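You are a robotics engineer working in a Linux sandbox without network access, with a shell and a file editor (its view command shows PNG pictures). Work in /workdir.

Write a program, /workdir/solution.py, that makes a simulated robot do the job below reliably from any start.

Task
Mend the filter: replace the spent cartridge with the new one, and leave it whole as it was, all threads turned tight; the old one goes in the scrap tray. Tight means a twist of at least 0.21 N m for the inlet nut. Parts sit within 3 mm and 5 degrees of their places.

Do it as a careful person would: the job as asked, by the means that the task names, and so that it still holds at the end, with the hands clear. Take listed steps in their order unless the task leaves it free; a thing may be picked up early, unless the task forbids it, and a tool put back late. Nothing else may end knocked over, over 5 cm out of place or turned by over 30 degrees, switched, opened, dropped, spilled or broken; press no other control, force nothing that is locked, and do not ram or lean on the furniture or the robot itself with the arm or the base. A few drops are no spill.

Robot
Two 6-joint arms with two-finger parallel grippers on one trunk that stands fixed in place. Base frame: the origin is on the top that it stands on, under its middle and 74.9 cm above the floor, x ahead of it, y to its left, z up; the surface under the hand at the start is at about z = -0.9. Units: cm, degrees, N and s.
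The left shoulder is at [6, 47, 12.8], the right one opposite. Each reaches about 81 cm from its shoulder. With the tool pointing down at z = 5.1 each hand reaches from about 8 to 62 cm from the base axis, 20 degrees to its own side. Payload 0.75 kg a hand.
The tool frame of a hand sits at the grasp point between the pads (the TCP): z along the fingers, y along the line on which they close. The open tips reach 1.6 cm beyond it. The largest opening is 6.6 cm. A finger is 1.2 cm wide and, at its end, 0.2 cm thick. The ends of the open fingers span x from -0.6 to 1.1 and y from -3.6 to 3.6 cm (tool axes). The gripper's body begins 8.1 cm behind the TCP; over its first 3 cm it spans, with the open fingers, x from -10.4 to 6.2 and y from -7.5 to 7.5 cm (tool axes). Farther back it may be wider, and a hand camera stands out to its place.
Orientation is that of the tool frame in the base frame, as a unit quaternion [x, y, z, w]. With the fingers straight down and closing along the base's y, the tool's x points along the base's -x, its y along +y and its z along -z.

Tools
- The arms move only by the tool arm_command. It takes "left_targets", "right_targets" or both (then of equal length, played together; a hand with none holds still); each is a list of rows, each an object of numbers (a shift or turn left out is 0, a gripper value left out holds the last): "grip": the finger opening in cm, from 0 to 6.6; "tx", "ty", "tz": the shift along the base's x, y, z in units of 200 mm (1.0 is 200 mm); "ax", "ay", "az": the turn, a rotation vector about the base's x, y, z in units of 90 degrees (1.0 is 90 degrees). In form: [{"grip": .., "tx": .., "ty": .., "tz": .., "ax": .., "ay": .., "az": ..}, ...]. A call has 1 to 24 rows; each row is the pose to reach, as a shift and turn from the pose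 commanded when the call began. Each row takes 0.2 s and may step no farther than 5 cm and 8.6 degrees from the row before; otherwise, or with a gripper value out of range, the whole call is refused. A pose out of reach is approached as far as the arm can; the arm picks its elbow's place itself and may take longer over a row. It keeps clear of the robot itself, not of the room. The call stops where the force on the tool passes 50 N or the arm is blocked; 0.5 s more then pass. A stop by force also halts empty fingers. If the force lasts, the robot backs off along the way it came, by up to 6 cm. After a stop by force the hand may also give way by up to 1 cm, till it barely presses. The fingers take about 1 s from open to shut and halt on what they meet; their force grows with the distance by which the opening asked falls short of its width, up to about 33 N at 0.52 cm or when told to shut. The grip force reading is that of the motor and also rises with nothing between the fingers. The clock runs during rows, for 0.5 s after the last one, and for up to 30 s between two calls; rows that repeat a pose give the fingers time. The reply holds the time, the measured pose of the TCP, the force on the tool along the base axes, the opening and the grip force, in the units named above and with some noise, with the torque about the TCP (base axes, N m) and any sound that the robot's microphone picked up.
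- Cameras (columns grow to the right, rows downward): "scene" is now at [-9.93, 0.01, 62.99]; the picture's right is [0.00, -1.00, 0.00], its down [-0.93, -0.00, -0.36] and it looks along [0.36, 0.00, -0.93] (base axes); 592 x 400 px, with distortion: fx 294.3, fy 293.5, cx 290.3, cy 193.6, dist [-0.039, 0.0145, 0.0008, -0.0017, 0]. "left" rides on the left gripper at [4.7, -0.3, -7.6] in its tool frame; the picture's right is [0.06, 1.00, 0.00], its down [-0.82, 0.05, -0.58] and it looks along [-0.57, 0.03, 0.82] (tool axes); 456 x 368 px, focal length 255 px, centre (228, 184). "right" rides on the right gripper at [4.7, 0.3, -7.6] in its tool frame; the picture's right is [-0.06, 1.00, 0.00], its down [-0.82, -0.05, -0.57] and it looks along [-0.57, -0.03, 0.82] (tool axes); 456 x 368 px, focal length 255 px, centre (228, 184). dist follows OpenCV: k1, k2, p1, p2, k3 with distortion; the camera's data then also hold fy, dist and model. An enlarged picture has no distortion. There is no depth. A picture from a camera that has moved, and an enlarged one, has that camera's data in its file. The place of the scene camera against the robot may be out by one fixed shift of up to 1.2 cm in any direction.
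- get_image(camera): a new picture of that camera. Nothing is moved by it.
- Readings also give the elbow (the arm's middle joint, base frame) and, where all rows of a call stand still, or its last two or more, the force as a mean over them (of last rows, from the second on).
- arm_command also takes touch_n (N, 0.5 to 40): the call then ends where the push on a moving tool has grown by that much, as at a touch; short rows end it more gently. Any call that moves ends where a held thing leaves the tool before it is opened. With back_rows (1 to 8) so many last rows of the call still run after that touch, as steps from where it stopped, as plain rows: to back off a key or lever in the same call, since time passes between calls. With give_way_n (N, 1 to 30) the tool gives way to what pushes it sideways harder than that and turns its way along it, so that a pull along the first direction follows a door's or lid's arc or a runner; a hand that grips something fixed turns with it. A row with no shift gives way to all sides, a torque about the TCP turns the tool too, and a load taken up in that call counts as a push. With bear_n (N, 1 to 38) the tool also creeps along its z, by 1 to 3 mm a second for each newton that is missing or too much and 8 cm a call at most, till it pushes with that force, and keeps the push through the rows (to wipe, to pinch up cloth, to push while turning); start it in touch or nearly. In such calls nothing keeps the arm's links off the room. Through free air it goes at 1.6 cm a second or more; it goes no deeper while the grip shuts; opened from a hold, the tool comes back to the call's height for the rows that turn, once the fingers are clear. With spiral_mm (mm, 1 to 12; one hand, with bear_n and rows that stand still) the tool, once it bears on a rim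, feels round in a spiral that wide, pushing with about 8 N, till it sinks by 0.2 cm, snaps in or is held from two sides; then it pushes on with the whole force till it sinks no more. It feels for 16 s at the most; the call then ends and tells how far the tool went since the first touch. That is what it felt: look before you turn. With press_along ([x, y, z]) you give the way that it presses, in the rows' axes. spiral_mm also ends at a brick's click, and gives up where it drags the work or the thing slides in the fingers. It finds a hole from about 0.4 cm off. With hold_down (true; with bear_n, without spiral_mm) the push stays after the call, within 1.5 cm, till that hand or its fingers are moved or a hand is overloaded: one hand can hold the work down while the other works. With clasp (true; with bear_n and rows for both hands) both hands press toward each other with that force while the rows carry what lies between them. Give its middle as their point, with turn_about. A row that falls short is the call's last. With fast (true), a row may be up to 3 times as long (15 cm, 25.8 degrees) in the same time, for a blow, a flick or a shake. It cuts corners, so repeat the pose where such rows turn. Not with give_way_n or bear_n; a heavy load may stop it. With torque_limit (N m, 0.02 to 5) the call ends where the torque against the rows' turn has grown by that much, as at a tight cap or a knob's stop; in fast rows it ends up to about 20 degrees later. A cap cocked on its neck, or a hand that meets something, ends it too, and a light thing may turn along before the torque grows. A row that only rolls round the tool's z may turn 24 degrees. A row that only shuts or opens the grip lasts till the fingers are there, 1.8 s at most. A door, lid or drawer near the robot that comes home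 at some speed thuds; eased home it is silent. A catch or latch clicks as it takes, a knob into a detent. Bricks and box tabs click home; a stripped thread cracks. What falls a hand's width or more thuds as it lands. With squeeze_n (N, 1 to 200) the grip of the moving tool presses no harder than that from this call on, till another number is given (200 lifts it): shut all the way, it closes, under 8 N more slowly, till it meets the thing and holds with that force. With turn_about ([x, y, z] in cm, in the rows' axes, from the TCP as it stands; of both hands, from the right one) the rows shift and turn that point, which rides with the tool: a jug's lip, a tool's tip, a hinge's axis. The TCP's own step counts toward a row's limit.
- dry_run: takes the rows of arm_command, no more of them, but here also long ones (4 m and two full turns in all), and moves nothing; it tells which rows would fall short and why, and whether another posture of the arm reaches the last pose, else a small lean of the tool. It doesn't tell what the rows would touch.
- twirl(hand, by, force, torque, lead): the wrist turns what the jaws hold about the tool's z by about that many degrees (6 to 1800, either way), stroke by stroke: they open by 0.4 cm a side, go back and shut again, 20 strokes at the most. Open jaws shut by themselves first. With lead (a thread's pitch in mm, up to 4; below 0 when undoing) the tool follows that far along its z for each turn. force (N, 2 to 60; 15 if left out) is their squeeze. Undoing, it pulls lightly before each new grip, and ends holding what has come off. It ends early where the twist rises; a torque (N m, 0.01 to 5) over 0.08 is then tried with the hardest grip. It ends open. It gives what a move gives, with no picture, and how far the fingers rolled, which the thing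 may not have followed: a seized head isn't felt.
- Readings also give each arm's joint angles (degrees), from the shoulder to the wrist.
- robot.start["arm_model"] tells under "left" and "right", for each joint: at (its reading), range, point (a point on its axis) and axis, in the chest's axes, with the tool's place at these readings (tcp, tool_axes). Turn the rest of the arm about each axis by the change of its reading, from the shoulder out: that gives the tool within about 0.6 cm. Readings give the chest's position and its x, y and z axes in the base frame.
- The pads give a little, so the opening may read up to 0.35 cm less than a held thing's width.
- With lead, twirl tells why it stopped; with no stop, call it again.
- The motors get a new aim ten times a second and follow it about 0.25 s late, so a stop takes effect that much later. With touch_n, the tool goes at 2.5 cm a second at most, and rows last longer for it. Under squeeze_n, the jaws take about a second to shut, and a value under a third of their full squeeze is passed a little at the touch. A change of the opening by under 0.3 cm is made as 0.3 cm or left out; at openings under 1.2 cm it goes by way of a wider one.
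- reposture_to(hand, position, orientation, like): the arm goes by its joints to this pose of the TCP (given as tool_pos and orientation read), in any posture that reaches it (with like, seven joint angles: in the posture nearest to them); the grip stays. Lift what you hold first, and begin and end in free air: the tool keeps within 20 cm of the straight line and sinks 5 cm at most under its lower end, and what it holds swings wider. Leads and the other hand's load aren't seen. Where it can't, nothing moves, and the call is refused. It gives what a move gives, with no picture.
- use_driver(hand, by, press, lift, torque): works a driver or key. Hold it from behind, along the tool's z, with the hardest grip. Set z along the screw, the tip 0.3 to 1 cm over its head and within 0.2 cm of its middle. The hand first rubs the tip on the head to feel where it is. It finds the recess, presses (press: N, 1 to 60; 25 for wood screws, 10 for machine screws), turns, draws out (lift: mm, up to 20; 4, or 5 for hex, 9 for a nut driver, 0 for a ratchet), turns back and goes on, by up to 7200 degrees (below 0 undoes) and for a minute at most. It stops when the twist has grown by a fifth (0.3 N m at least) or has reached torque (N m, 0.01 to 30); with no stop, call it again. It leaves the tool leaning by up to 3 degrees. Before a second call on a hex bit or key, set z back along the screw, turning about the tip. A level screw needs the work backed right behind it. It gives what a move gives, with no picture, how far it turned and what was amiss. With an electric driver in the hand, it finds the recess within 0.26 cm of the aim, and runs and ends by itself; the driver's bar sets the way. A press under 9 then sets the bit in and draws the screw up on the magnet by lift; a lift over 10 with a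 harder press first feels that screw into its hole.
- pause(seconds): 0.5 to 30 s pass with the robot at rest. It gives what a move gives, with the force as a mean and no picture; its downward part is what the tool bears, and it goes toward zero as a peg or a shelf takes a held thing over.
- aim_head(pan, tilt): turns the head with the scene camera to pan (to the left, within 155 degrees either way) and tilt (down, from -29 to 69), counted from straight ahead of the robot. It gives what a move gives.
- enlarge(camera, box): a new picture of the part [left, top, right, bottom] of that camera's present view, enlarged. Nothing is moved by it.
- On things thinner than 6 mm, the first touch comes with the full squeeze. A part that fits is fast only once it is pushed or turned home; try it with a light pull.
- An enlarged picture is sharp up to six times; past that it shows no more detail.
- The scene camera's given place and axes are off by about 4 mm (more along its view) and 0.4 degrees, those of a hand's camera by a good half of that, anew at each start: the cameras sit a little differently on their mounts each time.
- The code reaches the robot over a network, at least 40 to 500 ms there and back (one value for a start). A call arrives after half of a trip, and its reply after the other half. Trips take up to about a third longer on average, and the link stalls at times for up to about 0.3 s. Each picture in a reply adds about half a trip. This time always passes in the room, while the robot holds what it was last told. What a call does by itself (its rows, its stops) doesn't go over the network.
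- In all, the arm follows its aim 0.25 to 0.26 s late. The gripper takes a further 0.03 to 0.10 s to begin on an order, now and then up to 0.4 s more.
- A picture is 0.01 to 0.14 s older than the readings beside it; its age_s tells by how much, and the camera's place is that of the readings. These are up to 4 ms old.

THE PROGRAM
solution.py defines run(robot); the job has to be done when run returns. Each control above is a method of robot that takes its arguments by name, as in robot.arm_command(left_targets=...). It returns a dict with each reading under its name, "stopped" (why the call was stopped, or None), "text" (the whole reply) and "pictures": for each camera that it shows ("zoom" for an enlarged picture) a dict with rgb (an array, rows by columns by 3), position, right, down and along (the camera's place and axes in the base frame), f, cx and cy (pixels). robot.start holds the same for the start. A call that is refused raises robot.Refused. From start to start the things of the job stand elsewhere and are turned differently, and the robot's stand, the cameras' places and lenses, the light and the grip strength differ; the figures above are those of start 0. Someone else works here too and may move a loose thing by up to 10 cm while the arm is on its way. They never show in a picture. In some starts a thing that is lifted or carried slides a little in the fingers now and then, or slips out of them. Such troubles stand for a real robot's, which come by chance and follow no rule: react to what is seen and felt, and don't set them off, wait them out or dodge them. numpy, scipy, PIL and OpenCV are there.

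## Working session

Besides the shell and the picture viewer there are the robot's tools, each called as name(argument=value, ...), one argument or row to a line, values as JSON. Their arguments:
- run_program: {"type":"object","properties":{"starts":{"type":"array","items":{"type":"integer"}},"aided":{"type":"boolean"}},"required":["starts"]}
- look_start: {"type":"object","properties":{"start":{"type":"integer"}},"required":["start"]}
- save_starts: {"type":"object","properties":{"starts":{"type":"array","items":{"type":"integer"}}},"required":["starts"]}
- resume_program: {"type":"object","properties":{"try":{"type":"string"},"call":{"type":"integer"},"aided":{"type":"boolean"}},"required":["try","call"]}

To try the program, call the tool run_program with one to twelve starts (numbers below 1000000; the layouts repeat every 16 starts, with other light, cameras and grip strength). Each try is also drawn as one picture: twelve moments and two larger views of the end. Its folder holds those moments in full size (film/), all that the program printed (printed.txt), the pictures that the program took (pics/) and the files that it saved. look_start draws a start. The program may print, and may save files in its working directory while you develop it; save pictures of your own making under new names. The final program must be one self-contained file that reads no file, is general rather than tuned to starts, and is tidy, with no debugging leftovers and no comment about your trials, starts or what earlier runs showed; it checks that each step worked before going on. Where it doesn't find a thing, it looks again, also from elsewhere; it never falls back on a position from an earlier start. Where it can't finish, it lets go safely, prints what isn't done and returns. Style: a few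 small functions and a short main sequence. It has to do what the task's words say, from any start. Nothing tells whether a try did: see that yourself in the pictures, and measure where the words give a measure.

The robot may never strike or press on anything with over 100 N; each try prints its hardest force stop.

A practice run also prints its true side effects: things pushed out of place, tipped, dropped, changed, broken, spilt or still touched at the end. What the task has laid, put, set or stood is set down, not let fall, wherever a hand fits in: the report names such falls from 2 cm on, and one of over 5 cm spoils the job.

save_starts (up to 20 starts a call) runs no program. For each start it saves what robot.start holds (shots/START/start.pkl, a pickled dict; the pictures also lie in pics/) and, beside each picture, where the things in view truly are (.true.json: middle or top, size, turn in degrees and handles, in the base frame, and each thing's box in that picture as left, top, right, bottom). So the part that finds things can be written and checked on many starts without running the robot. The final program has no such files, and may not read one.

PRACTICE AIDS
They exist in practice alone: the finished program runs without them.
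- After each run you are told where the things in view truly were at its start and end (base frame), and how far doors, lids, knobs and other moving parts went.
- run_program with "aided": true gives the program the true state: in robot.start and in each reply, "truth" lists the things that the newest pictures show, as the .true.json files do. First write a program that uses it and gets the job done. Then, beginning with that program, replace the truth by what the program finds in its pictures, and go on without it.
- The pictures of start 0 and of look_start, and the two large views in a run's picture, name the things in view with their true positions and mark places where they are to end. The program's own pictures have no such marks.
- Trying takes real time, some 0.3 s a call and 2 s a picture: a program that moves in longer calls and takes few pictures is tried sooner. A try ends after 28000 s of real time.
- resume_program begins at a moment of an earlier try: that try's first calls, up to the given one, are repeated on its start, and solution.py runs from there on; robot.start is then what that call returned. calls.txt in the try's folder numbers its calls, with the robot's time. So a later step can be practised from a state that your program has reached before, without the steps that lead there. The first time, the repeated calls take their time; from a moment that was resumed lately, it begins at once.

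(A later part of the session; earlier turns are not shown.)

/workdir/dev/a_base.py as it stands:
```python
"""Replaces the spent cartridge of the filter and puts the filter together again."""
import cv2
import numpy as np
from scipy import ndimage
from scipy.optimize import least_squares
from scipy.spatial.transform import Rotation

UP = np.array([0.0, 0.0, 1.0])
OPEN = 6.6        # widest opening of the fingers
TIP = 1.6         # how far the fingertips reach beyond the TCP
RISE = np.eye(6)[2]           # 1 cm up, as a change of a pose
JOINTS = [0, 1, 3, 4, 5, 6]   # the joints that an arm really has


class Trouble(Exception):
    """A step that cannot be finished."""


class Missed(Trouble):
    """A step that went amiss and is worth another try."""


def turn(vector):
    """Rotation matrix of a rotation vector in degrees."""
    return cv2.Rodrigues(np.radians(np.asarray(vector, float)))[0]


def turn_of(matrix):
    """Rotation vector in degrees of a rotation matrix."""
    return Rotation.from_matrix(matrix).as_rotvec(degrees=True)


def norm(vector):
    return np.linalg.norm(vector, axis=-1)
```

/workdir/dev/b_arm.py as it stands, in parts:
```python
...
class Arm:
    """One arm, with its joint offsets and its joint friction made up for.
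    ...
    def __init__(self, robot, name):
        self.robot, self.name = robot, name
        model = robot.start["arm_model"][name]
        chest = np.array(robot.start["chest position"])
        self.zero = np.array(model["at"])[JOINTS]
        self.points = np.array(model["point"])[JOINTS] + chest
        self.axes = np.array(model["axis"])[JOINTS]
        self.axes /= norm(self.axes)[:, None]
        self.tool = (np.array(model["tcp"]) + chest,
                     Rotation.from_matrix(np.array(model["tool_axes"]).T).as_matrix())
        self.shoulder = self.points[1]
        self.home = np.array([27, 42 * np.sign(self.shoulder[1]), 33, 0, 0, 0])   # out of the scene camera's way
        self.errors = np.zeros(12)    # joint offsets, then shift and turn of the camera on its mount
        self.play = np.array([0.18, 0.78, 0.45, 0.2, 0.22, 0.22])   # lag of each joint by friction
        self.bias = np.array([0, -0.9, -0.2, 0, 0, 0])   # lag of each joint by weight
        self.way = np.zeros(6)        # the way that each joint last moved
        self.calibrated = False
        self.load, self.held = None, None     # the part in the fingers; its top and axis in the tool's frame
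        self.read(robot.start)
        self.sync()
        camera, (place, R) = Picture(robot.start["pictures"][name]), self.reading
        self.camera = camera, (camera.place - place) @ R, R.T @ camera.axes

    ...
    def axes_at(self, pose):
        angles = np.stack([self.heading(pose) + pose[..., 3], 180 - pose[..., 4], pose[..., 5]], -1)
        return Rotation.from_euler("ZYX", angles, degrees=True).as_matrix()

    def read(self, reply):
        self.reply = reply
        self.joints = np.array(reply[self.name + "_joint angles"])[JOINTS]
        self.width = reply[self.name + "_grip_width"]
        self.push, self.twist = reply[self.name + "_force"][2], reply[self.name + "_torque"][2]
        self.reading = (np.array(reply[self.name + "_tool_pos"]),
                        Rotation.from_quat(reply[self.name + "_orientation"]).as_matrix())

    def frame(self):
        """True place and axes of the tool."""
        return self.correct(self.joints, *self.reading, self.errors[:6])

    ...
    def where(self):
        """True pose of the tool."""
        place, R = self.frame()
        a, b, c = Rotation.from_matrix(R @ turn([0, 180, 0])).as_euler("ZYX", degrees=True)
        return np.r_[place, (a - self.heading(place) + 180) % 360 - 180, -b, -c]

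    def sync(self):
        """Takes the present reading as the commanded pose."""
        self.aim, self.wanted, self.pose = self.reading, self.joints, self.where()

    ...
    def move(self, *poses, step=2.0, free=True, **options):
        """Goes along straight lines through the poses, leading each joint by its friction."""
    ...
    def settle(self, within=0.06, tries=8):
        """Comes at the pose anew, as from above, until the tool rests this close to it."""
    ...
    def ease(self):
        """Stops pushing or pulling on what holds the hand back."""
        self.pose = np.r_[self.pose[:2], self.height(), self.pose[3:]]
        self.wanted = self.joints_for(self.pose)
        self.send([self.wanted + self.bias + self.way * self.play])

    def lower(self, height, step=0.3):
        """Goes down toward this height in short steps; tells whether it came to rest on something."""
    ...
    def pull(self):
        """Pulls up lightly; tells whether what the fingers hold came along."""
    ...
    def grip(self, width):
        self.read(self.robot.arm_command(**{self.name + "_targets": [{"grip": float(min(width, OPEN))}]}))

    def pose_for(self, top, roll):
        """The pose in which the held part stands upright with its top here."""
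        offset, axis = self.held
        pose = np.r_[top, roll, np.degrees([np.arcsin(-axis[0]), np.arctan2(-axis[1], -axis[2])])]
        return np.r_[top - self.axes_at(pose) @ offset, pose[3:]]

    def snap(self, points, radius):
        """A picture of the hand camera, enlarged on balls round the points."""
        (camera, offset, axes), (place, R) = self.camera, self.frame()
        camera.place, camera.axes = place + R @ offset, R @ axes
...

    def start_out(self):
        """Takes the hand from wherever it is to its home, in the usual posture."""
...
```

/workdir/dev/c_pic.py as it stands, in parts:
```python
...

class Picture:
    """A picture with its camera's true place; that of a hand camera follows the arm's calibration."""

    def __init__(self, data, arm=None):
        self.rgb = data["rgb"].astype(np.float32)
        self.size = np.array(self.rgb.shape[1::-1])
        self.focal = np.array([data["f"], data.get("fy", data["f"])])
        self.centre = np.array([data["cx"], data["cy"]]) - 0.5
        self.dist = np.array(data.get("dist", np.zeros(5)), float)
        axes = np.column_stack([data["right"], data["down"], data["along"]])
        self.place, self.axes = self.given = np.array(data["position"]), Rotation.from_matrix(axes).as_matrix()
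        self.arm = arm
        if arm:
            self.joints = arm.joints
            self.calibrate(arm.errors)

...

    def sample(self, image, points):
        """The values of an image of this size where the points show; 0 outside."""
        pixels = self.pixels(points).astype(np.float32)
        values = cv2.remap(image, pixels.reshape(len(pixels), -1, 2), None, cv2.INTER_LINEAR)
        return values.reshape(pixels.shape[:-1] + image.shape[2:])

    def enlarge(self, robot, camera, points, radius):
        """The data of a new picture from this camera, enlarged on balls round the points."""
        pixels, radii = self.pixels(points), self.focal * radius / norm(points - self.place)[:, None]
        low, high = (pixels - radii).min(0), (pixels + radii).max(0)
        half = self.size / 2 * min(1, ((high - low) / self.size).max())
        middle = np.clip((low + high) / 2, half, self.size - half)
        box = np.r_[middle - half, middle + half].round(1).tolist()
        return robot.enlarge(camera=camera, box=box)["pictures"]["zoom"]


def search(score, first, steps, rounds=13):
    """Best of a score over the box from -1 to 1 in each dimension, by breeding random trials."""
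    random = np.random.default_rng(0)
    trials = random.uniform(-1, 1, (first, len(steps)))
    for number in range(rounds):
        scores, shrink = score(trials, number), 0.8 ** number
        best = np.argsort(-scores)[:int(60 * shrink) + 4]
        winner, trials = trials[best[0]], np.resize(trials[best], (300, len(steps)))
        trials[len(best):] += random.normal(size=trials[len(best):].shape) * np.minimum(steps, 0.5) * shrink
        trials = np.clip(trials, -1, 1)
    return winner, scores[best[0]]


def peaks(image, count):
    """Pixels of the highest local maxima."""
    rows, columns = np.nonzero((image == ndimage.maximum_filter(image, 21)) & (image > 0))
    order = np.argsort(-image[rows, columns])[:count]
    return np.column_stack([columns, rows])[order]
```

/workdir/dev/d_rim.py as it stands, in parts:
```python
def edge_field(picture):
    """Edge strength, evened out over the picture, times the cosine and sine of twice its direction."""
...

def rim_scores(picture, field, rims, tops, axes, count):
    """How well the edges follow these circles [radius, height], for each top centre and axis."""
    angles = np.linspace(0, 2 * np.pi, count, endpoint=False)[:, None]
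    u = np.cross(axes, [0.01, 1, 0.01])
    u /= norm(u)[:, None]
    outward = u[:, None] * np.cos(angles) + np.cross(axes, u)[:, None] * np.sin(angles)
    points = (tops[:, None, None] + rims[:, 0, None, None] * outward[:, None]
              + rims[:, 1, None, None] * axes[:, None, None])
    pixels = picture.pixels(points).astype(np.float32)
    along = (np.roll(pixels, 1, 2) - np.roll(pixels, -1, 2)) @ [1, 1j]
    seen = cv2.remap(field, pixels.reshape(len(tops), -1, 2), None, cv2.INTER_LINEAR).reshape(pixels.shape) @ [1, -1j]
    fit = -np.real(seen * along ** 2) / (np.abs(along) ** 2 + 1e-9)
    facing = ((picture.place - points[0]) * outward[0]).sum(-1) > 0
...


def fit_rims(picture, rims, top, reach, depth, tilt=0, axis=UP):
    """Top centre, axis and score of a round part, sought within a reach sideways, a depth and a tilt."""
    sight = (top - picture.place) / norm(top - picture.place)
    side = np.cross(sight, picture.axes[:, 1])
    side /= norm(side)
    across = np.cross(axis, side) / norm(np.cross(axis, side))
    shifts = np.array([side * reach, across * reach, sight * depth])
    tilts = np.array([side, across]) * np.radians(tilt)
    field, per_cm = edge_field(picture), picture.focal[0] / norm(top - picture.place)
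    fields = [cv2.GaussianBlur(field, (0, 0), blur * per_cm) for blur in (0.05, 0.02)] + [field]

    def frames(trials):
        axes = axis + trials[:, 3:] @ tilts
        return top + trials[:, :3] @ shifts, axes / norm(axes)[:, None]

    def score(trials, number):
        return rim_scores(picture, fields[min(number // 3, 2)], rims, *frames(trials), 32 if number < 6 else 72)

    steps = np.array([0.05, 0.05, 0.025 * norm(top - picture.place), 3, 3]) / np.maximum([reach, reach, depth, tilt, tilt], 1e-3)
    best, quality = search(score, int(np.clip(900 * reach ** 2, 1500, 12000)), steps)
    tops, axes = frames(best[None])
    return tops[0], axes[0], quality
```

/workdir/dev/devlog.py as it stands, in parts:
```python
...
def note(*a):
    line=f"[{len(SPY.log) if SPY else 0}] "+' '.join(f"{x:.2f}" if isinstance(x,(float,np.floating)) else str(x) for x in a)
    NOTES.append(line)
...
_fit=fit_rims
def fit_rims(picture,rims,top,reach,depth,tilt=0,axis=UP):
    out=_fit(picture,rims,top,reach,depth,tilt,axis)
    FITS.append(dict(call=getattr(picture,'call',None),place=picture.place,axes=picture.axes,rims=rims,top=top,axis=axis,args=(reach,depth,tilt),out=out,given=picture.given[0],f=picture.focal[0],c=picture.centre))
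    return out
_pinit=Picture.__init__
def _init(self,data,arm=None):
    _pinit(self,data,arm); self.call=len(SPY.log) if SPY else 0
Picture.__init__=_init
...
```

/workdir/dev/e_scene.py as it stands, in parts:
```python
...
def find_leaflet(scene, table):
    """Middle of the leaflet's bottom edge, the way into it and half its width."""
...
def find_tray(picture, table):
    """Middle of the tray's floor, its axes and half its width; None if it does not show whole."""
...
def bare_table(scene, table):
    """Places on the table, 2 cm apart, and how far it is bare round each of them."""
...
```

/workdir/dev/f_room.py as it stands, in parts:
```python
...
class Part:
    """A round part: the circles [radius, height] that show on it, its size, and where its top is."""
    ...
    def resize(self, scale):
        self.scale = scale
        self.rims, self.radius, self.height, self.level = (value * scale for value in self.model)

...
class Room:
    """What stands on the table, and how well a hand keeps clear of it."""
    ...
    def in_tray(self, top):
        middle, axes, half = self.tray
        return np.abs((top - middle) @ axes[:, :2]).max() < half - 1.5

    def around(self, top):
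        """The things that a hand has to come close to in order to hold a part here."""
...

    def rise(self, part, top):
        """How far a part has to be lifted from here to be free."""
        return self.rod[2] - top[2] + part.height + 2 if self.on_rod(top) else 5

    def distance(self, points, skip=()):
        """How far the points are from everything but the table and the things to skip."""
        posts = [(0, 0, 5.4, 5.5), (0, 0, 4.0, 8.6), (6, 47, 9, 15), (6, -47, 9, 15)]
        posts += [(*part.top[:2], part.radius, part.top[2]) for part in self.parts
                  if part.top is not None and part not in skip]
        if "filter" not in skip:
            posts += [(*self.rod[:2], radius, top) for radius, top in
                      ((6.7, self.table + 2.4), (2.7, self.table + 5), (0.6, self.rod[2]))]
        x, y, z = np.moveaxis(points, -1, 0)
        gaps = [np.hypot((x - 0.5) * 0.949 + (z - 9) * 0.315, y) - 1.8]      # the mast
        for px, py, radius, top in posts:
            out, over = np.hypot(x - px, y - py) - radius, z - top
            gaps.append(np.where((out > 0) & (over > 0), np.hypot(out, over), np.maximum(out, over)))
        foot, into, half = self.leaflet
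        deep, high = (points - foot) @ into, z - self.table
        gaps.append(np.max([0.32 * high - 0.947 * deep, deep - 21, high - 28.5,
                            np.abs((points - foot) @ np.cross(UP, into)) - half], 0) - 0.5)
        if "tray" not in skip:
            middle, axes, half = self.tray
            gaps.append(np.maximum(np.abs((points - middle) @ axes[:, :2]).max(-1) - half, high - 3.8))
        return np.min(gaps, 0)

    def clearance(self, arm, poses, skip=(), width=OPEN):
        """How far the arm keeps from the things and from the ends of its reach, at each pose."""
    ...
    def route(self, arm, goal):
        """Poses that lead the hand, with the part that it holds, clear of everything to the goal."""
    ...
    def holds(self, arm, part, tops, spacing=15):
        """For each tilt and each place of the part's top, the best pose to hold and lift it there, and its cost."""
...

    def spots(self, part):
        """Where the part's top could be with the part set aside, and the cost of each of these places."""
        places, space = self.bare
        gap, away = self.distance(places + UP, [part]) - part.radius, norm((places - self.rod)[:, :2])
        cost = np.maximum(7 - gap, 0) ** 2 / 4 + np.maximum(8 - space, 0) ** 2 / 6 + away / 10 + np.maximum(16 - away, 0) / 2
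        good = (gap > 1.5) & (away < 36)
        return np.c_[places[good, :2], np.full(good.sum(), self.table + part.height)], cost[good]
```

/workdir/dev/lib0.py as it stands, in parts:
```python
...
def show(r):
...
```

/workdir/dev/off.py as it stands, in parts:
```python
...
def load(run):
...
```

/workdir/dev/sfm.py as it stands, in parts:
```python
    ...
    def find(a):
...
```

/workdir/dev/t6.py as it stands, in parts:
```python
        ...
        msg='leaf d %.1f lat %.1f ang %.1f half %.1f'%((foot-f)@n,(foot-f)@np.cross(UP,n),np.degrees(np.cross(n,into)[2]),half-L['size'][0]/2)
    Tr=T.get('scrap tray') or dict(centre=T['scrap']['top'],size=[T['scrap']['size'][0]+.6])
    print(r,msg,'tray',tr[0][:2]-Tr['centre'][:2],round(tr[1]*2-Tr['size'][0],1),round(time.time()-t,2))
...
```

View /workdir/runs/025_start36/film.png

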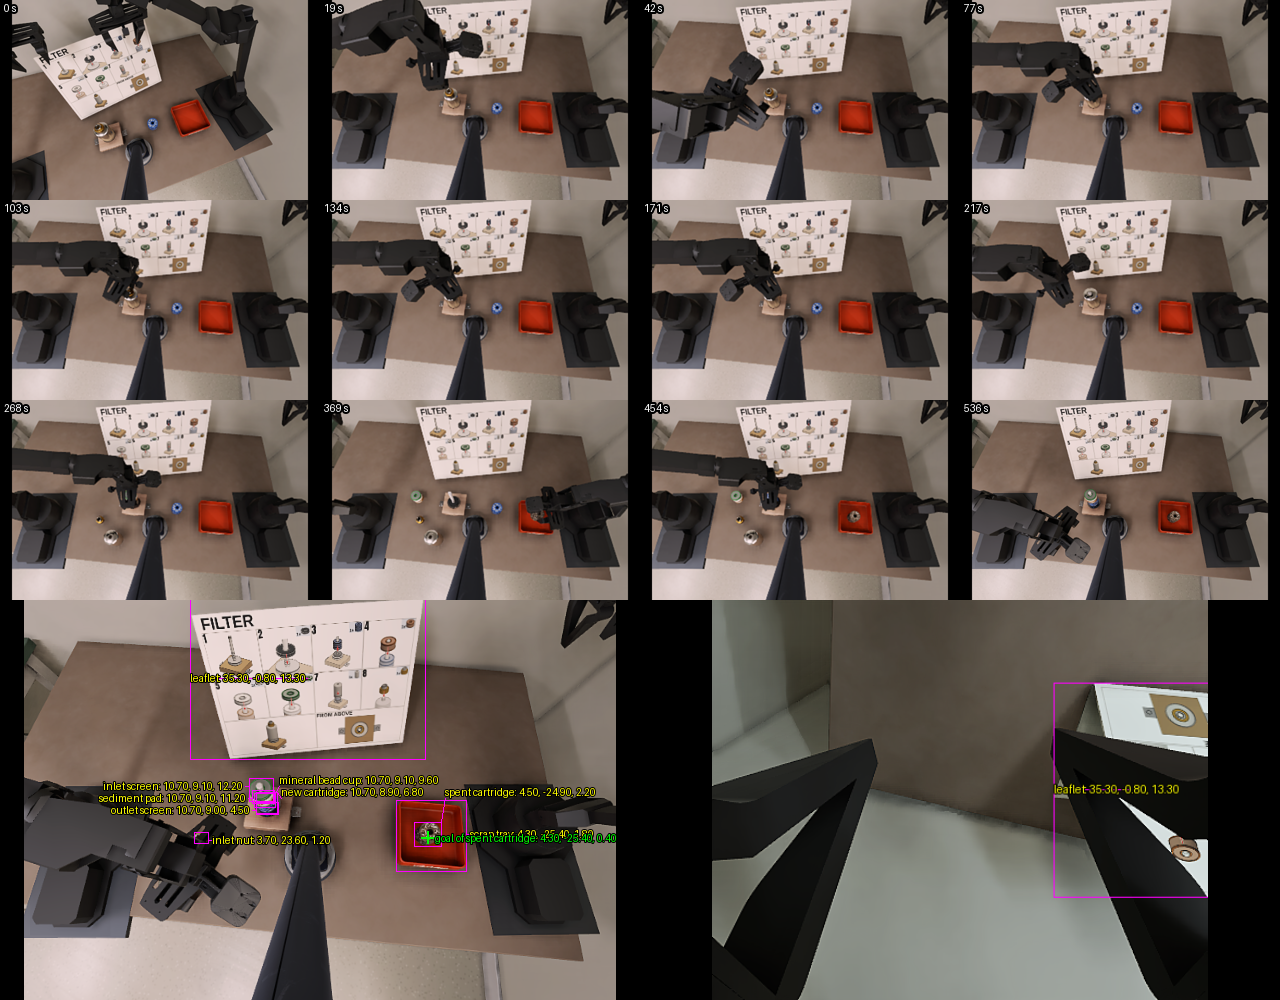

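```bash
cd /workdir; cat > solution.py <<'E'
def run(robot):
    K='filter housing'
    def state(r):
        t={t['name']:t for t in r.get('truth',[])}.get(K)
        return (t['centre'],t['tilt'],round(t['centre'][2]-r['left_tool_pos'][2],2)) if t else None
    cmd=lambda rows: robot.arm_command(left_targets=rows)
    r=cmd([{'tz':-0.05*k} for k in (1,2,3,4,4.6,5,5.1)])
    robot.enlarge(camera='left',box=[100,50,356,300])
    print(state(cmd([{}])))
    for i in range(60):
        cmd([{'grip':6.4}]); r=cmd([{'grip':0}]); a=state(r)
        r=cmd([{'tz':0.05*k} for k in range(1,8)]); b=state(r)
        if r['stopped'] or abs(a[2]-b[2])>.2:
            print(i,'up',r['time'],r['left_tool_pos'],r['left_grip_width'],a,b,r['stopped'],[l for l in r['text'].split('\n') if 'heard' in l])
            if r['stopped'] or r['left_grip_width']<2: print(state(robot.pause(seconds=2))); return
        r=cmd([{'tz':-0.05*k} for k in (1,2,3,4,5,6,6.6,7)]); c=state(r)
        if r['stopped'] or abs(c[2]-b[2])>.2: print(i,'down',r['time'],r['left_tool_pos'],r['left_grip_width'],b,c,r['stopped'])
        if r['stopped']: return
    print(c)
E
```

```text
(no output)
```

resume_program(
  try="021_start0",
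  call=127,
  aided=true,
)

```text
start 0: the program ran to its end; ended at 686 s after 243 calls; force stops 0; side effects: sf bell is still touched; picture: runs/026_start0/film.png
truly, at the start (base frame, cm): new cartridge middle [9.6, -3.0, 0.9], turned 155.0 degrees; filter housing middle [9.9, 11.0, 7.5], turned -100.0 degrees; inlet nut middle [9.9, 11.0, 13.3], turned -94.0 degrees; scrap top [1.1, -23.0, -0.5], turned -100.0 degrees
truly, at the end (base frame, cm): outlet screen middle [9.9, 11.0, 3.5], turned -100.0 degrees; new cartridge middle [9.6, -3.0, 0.9], turned 155.0 degrees; mineral bead cup middle [9.9, 11.0, 8.4], turned -100.0 degrees; sediment pad middle [9.9, 11.0, 9.9], turned -100.0 degrees; inlet screen middle [9.9, 11.0, 10.9], turned -100.0 degrees; filter housing middle [8.4, 27.0, 3.6], turned -102.0 degrees; inlet nut middle [-1.5, 22.2, 0.3], turned 87.0 degrees; spent cartridge middle [9.9, 11.0, 5.7], turned -100.0 degrees; scrap top [1.1, -23.0, -0.5], turned -100.0 degrees; leaflet middle [32.3, -2.2, 13.2], turned -84.0 degrees
([8.5, 26.2, 4.4], 2, -2.75)
2 up 239.5 [8.54, 25.75, 13.19] 4.77 ([8.3, 27.4, 3.6], 0, -3.59) ([8.3, 27.6, 7.6], 2, -5.59) None []
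2 down 241.7 [8.49, 24.74, 8.78] 4.71 ([8.3, 27.6, 7.6], 2, -5.59) ([8.4, 26.9, 3.6], 0, -5.18) None
14 up 330.7 [8.55, 25.81, 13.15] 5.02 ([8.4, 27.0, 3.6], 0, -3.68) ([8.3, 27.2, 8.5], 1, -4.65) None []
([8.4, 27.0, 3.6], 0, -3.96)
```

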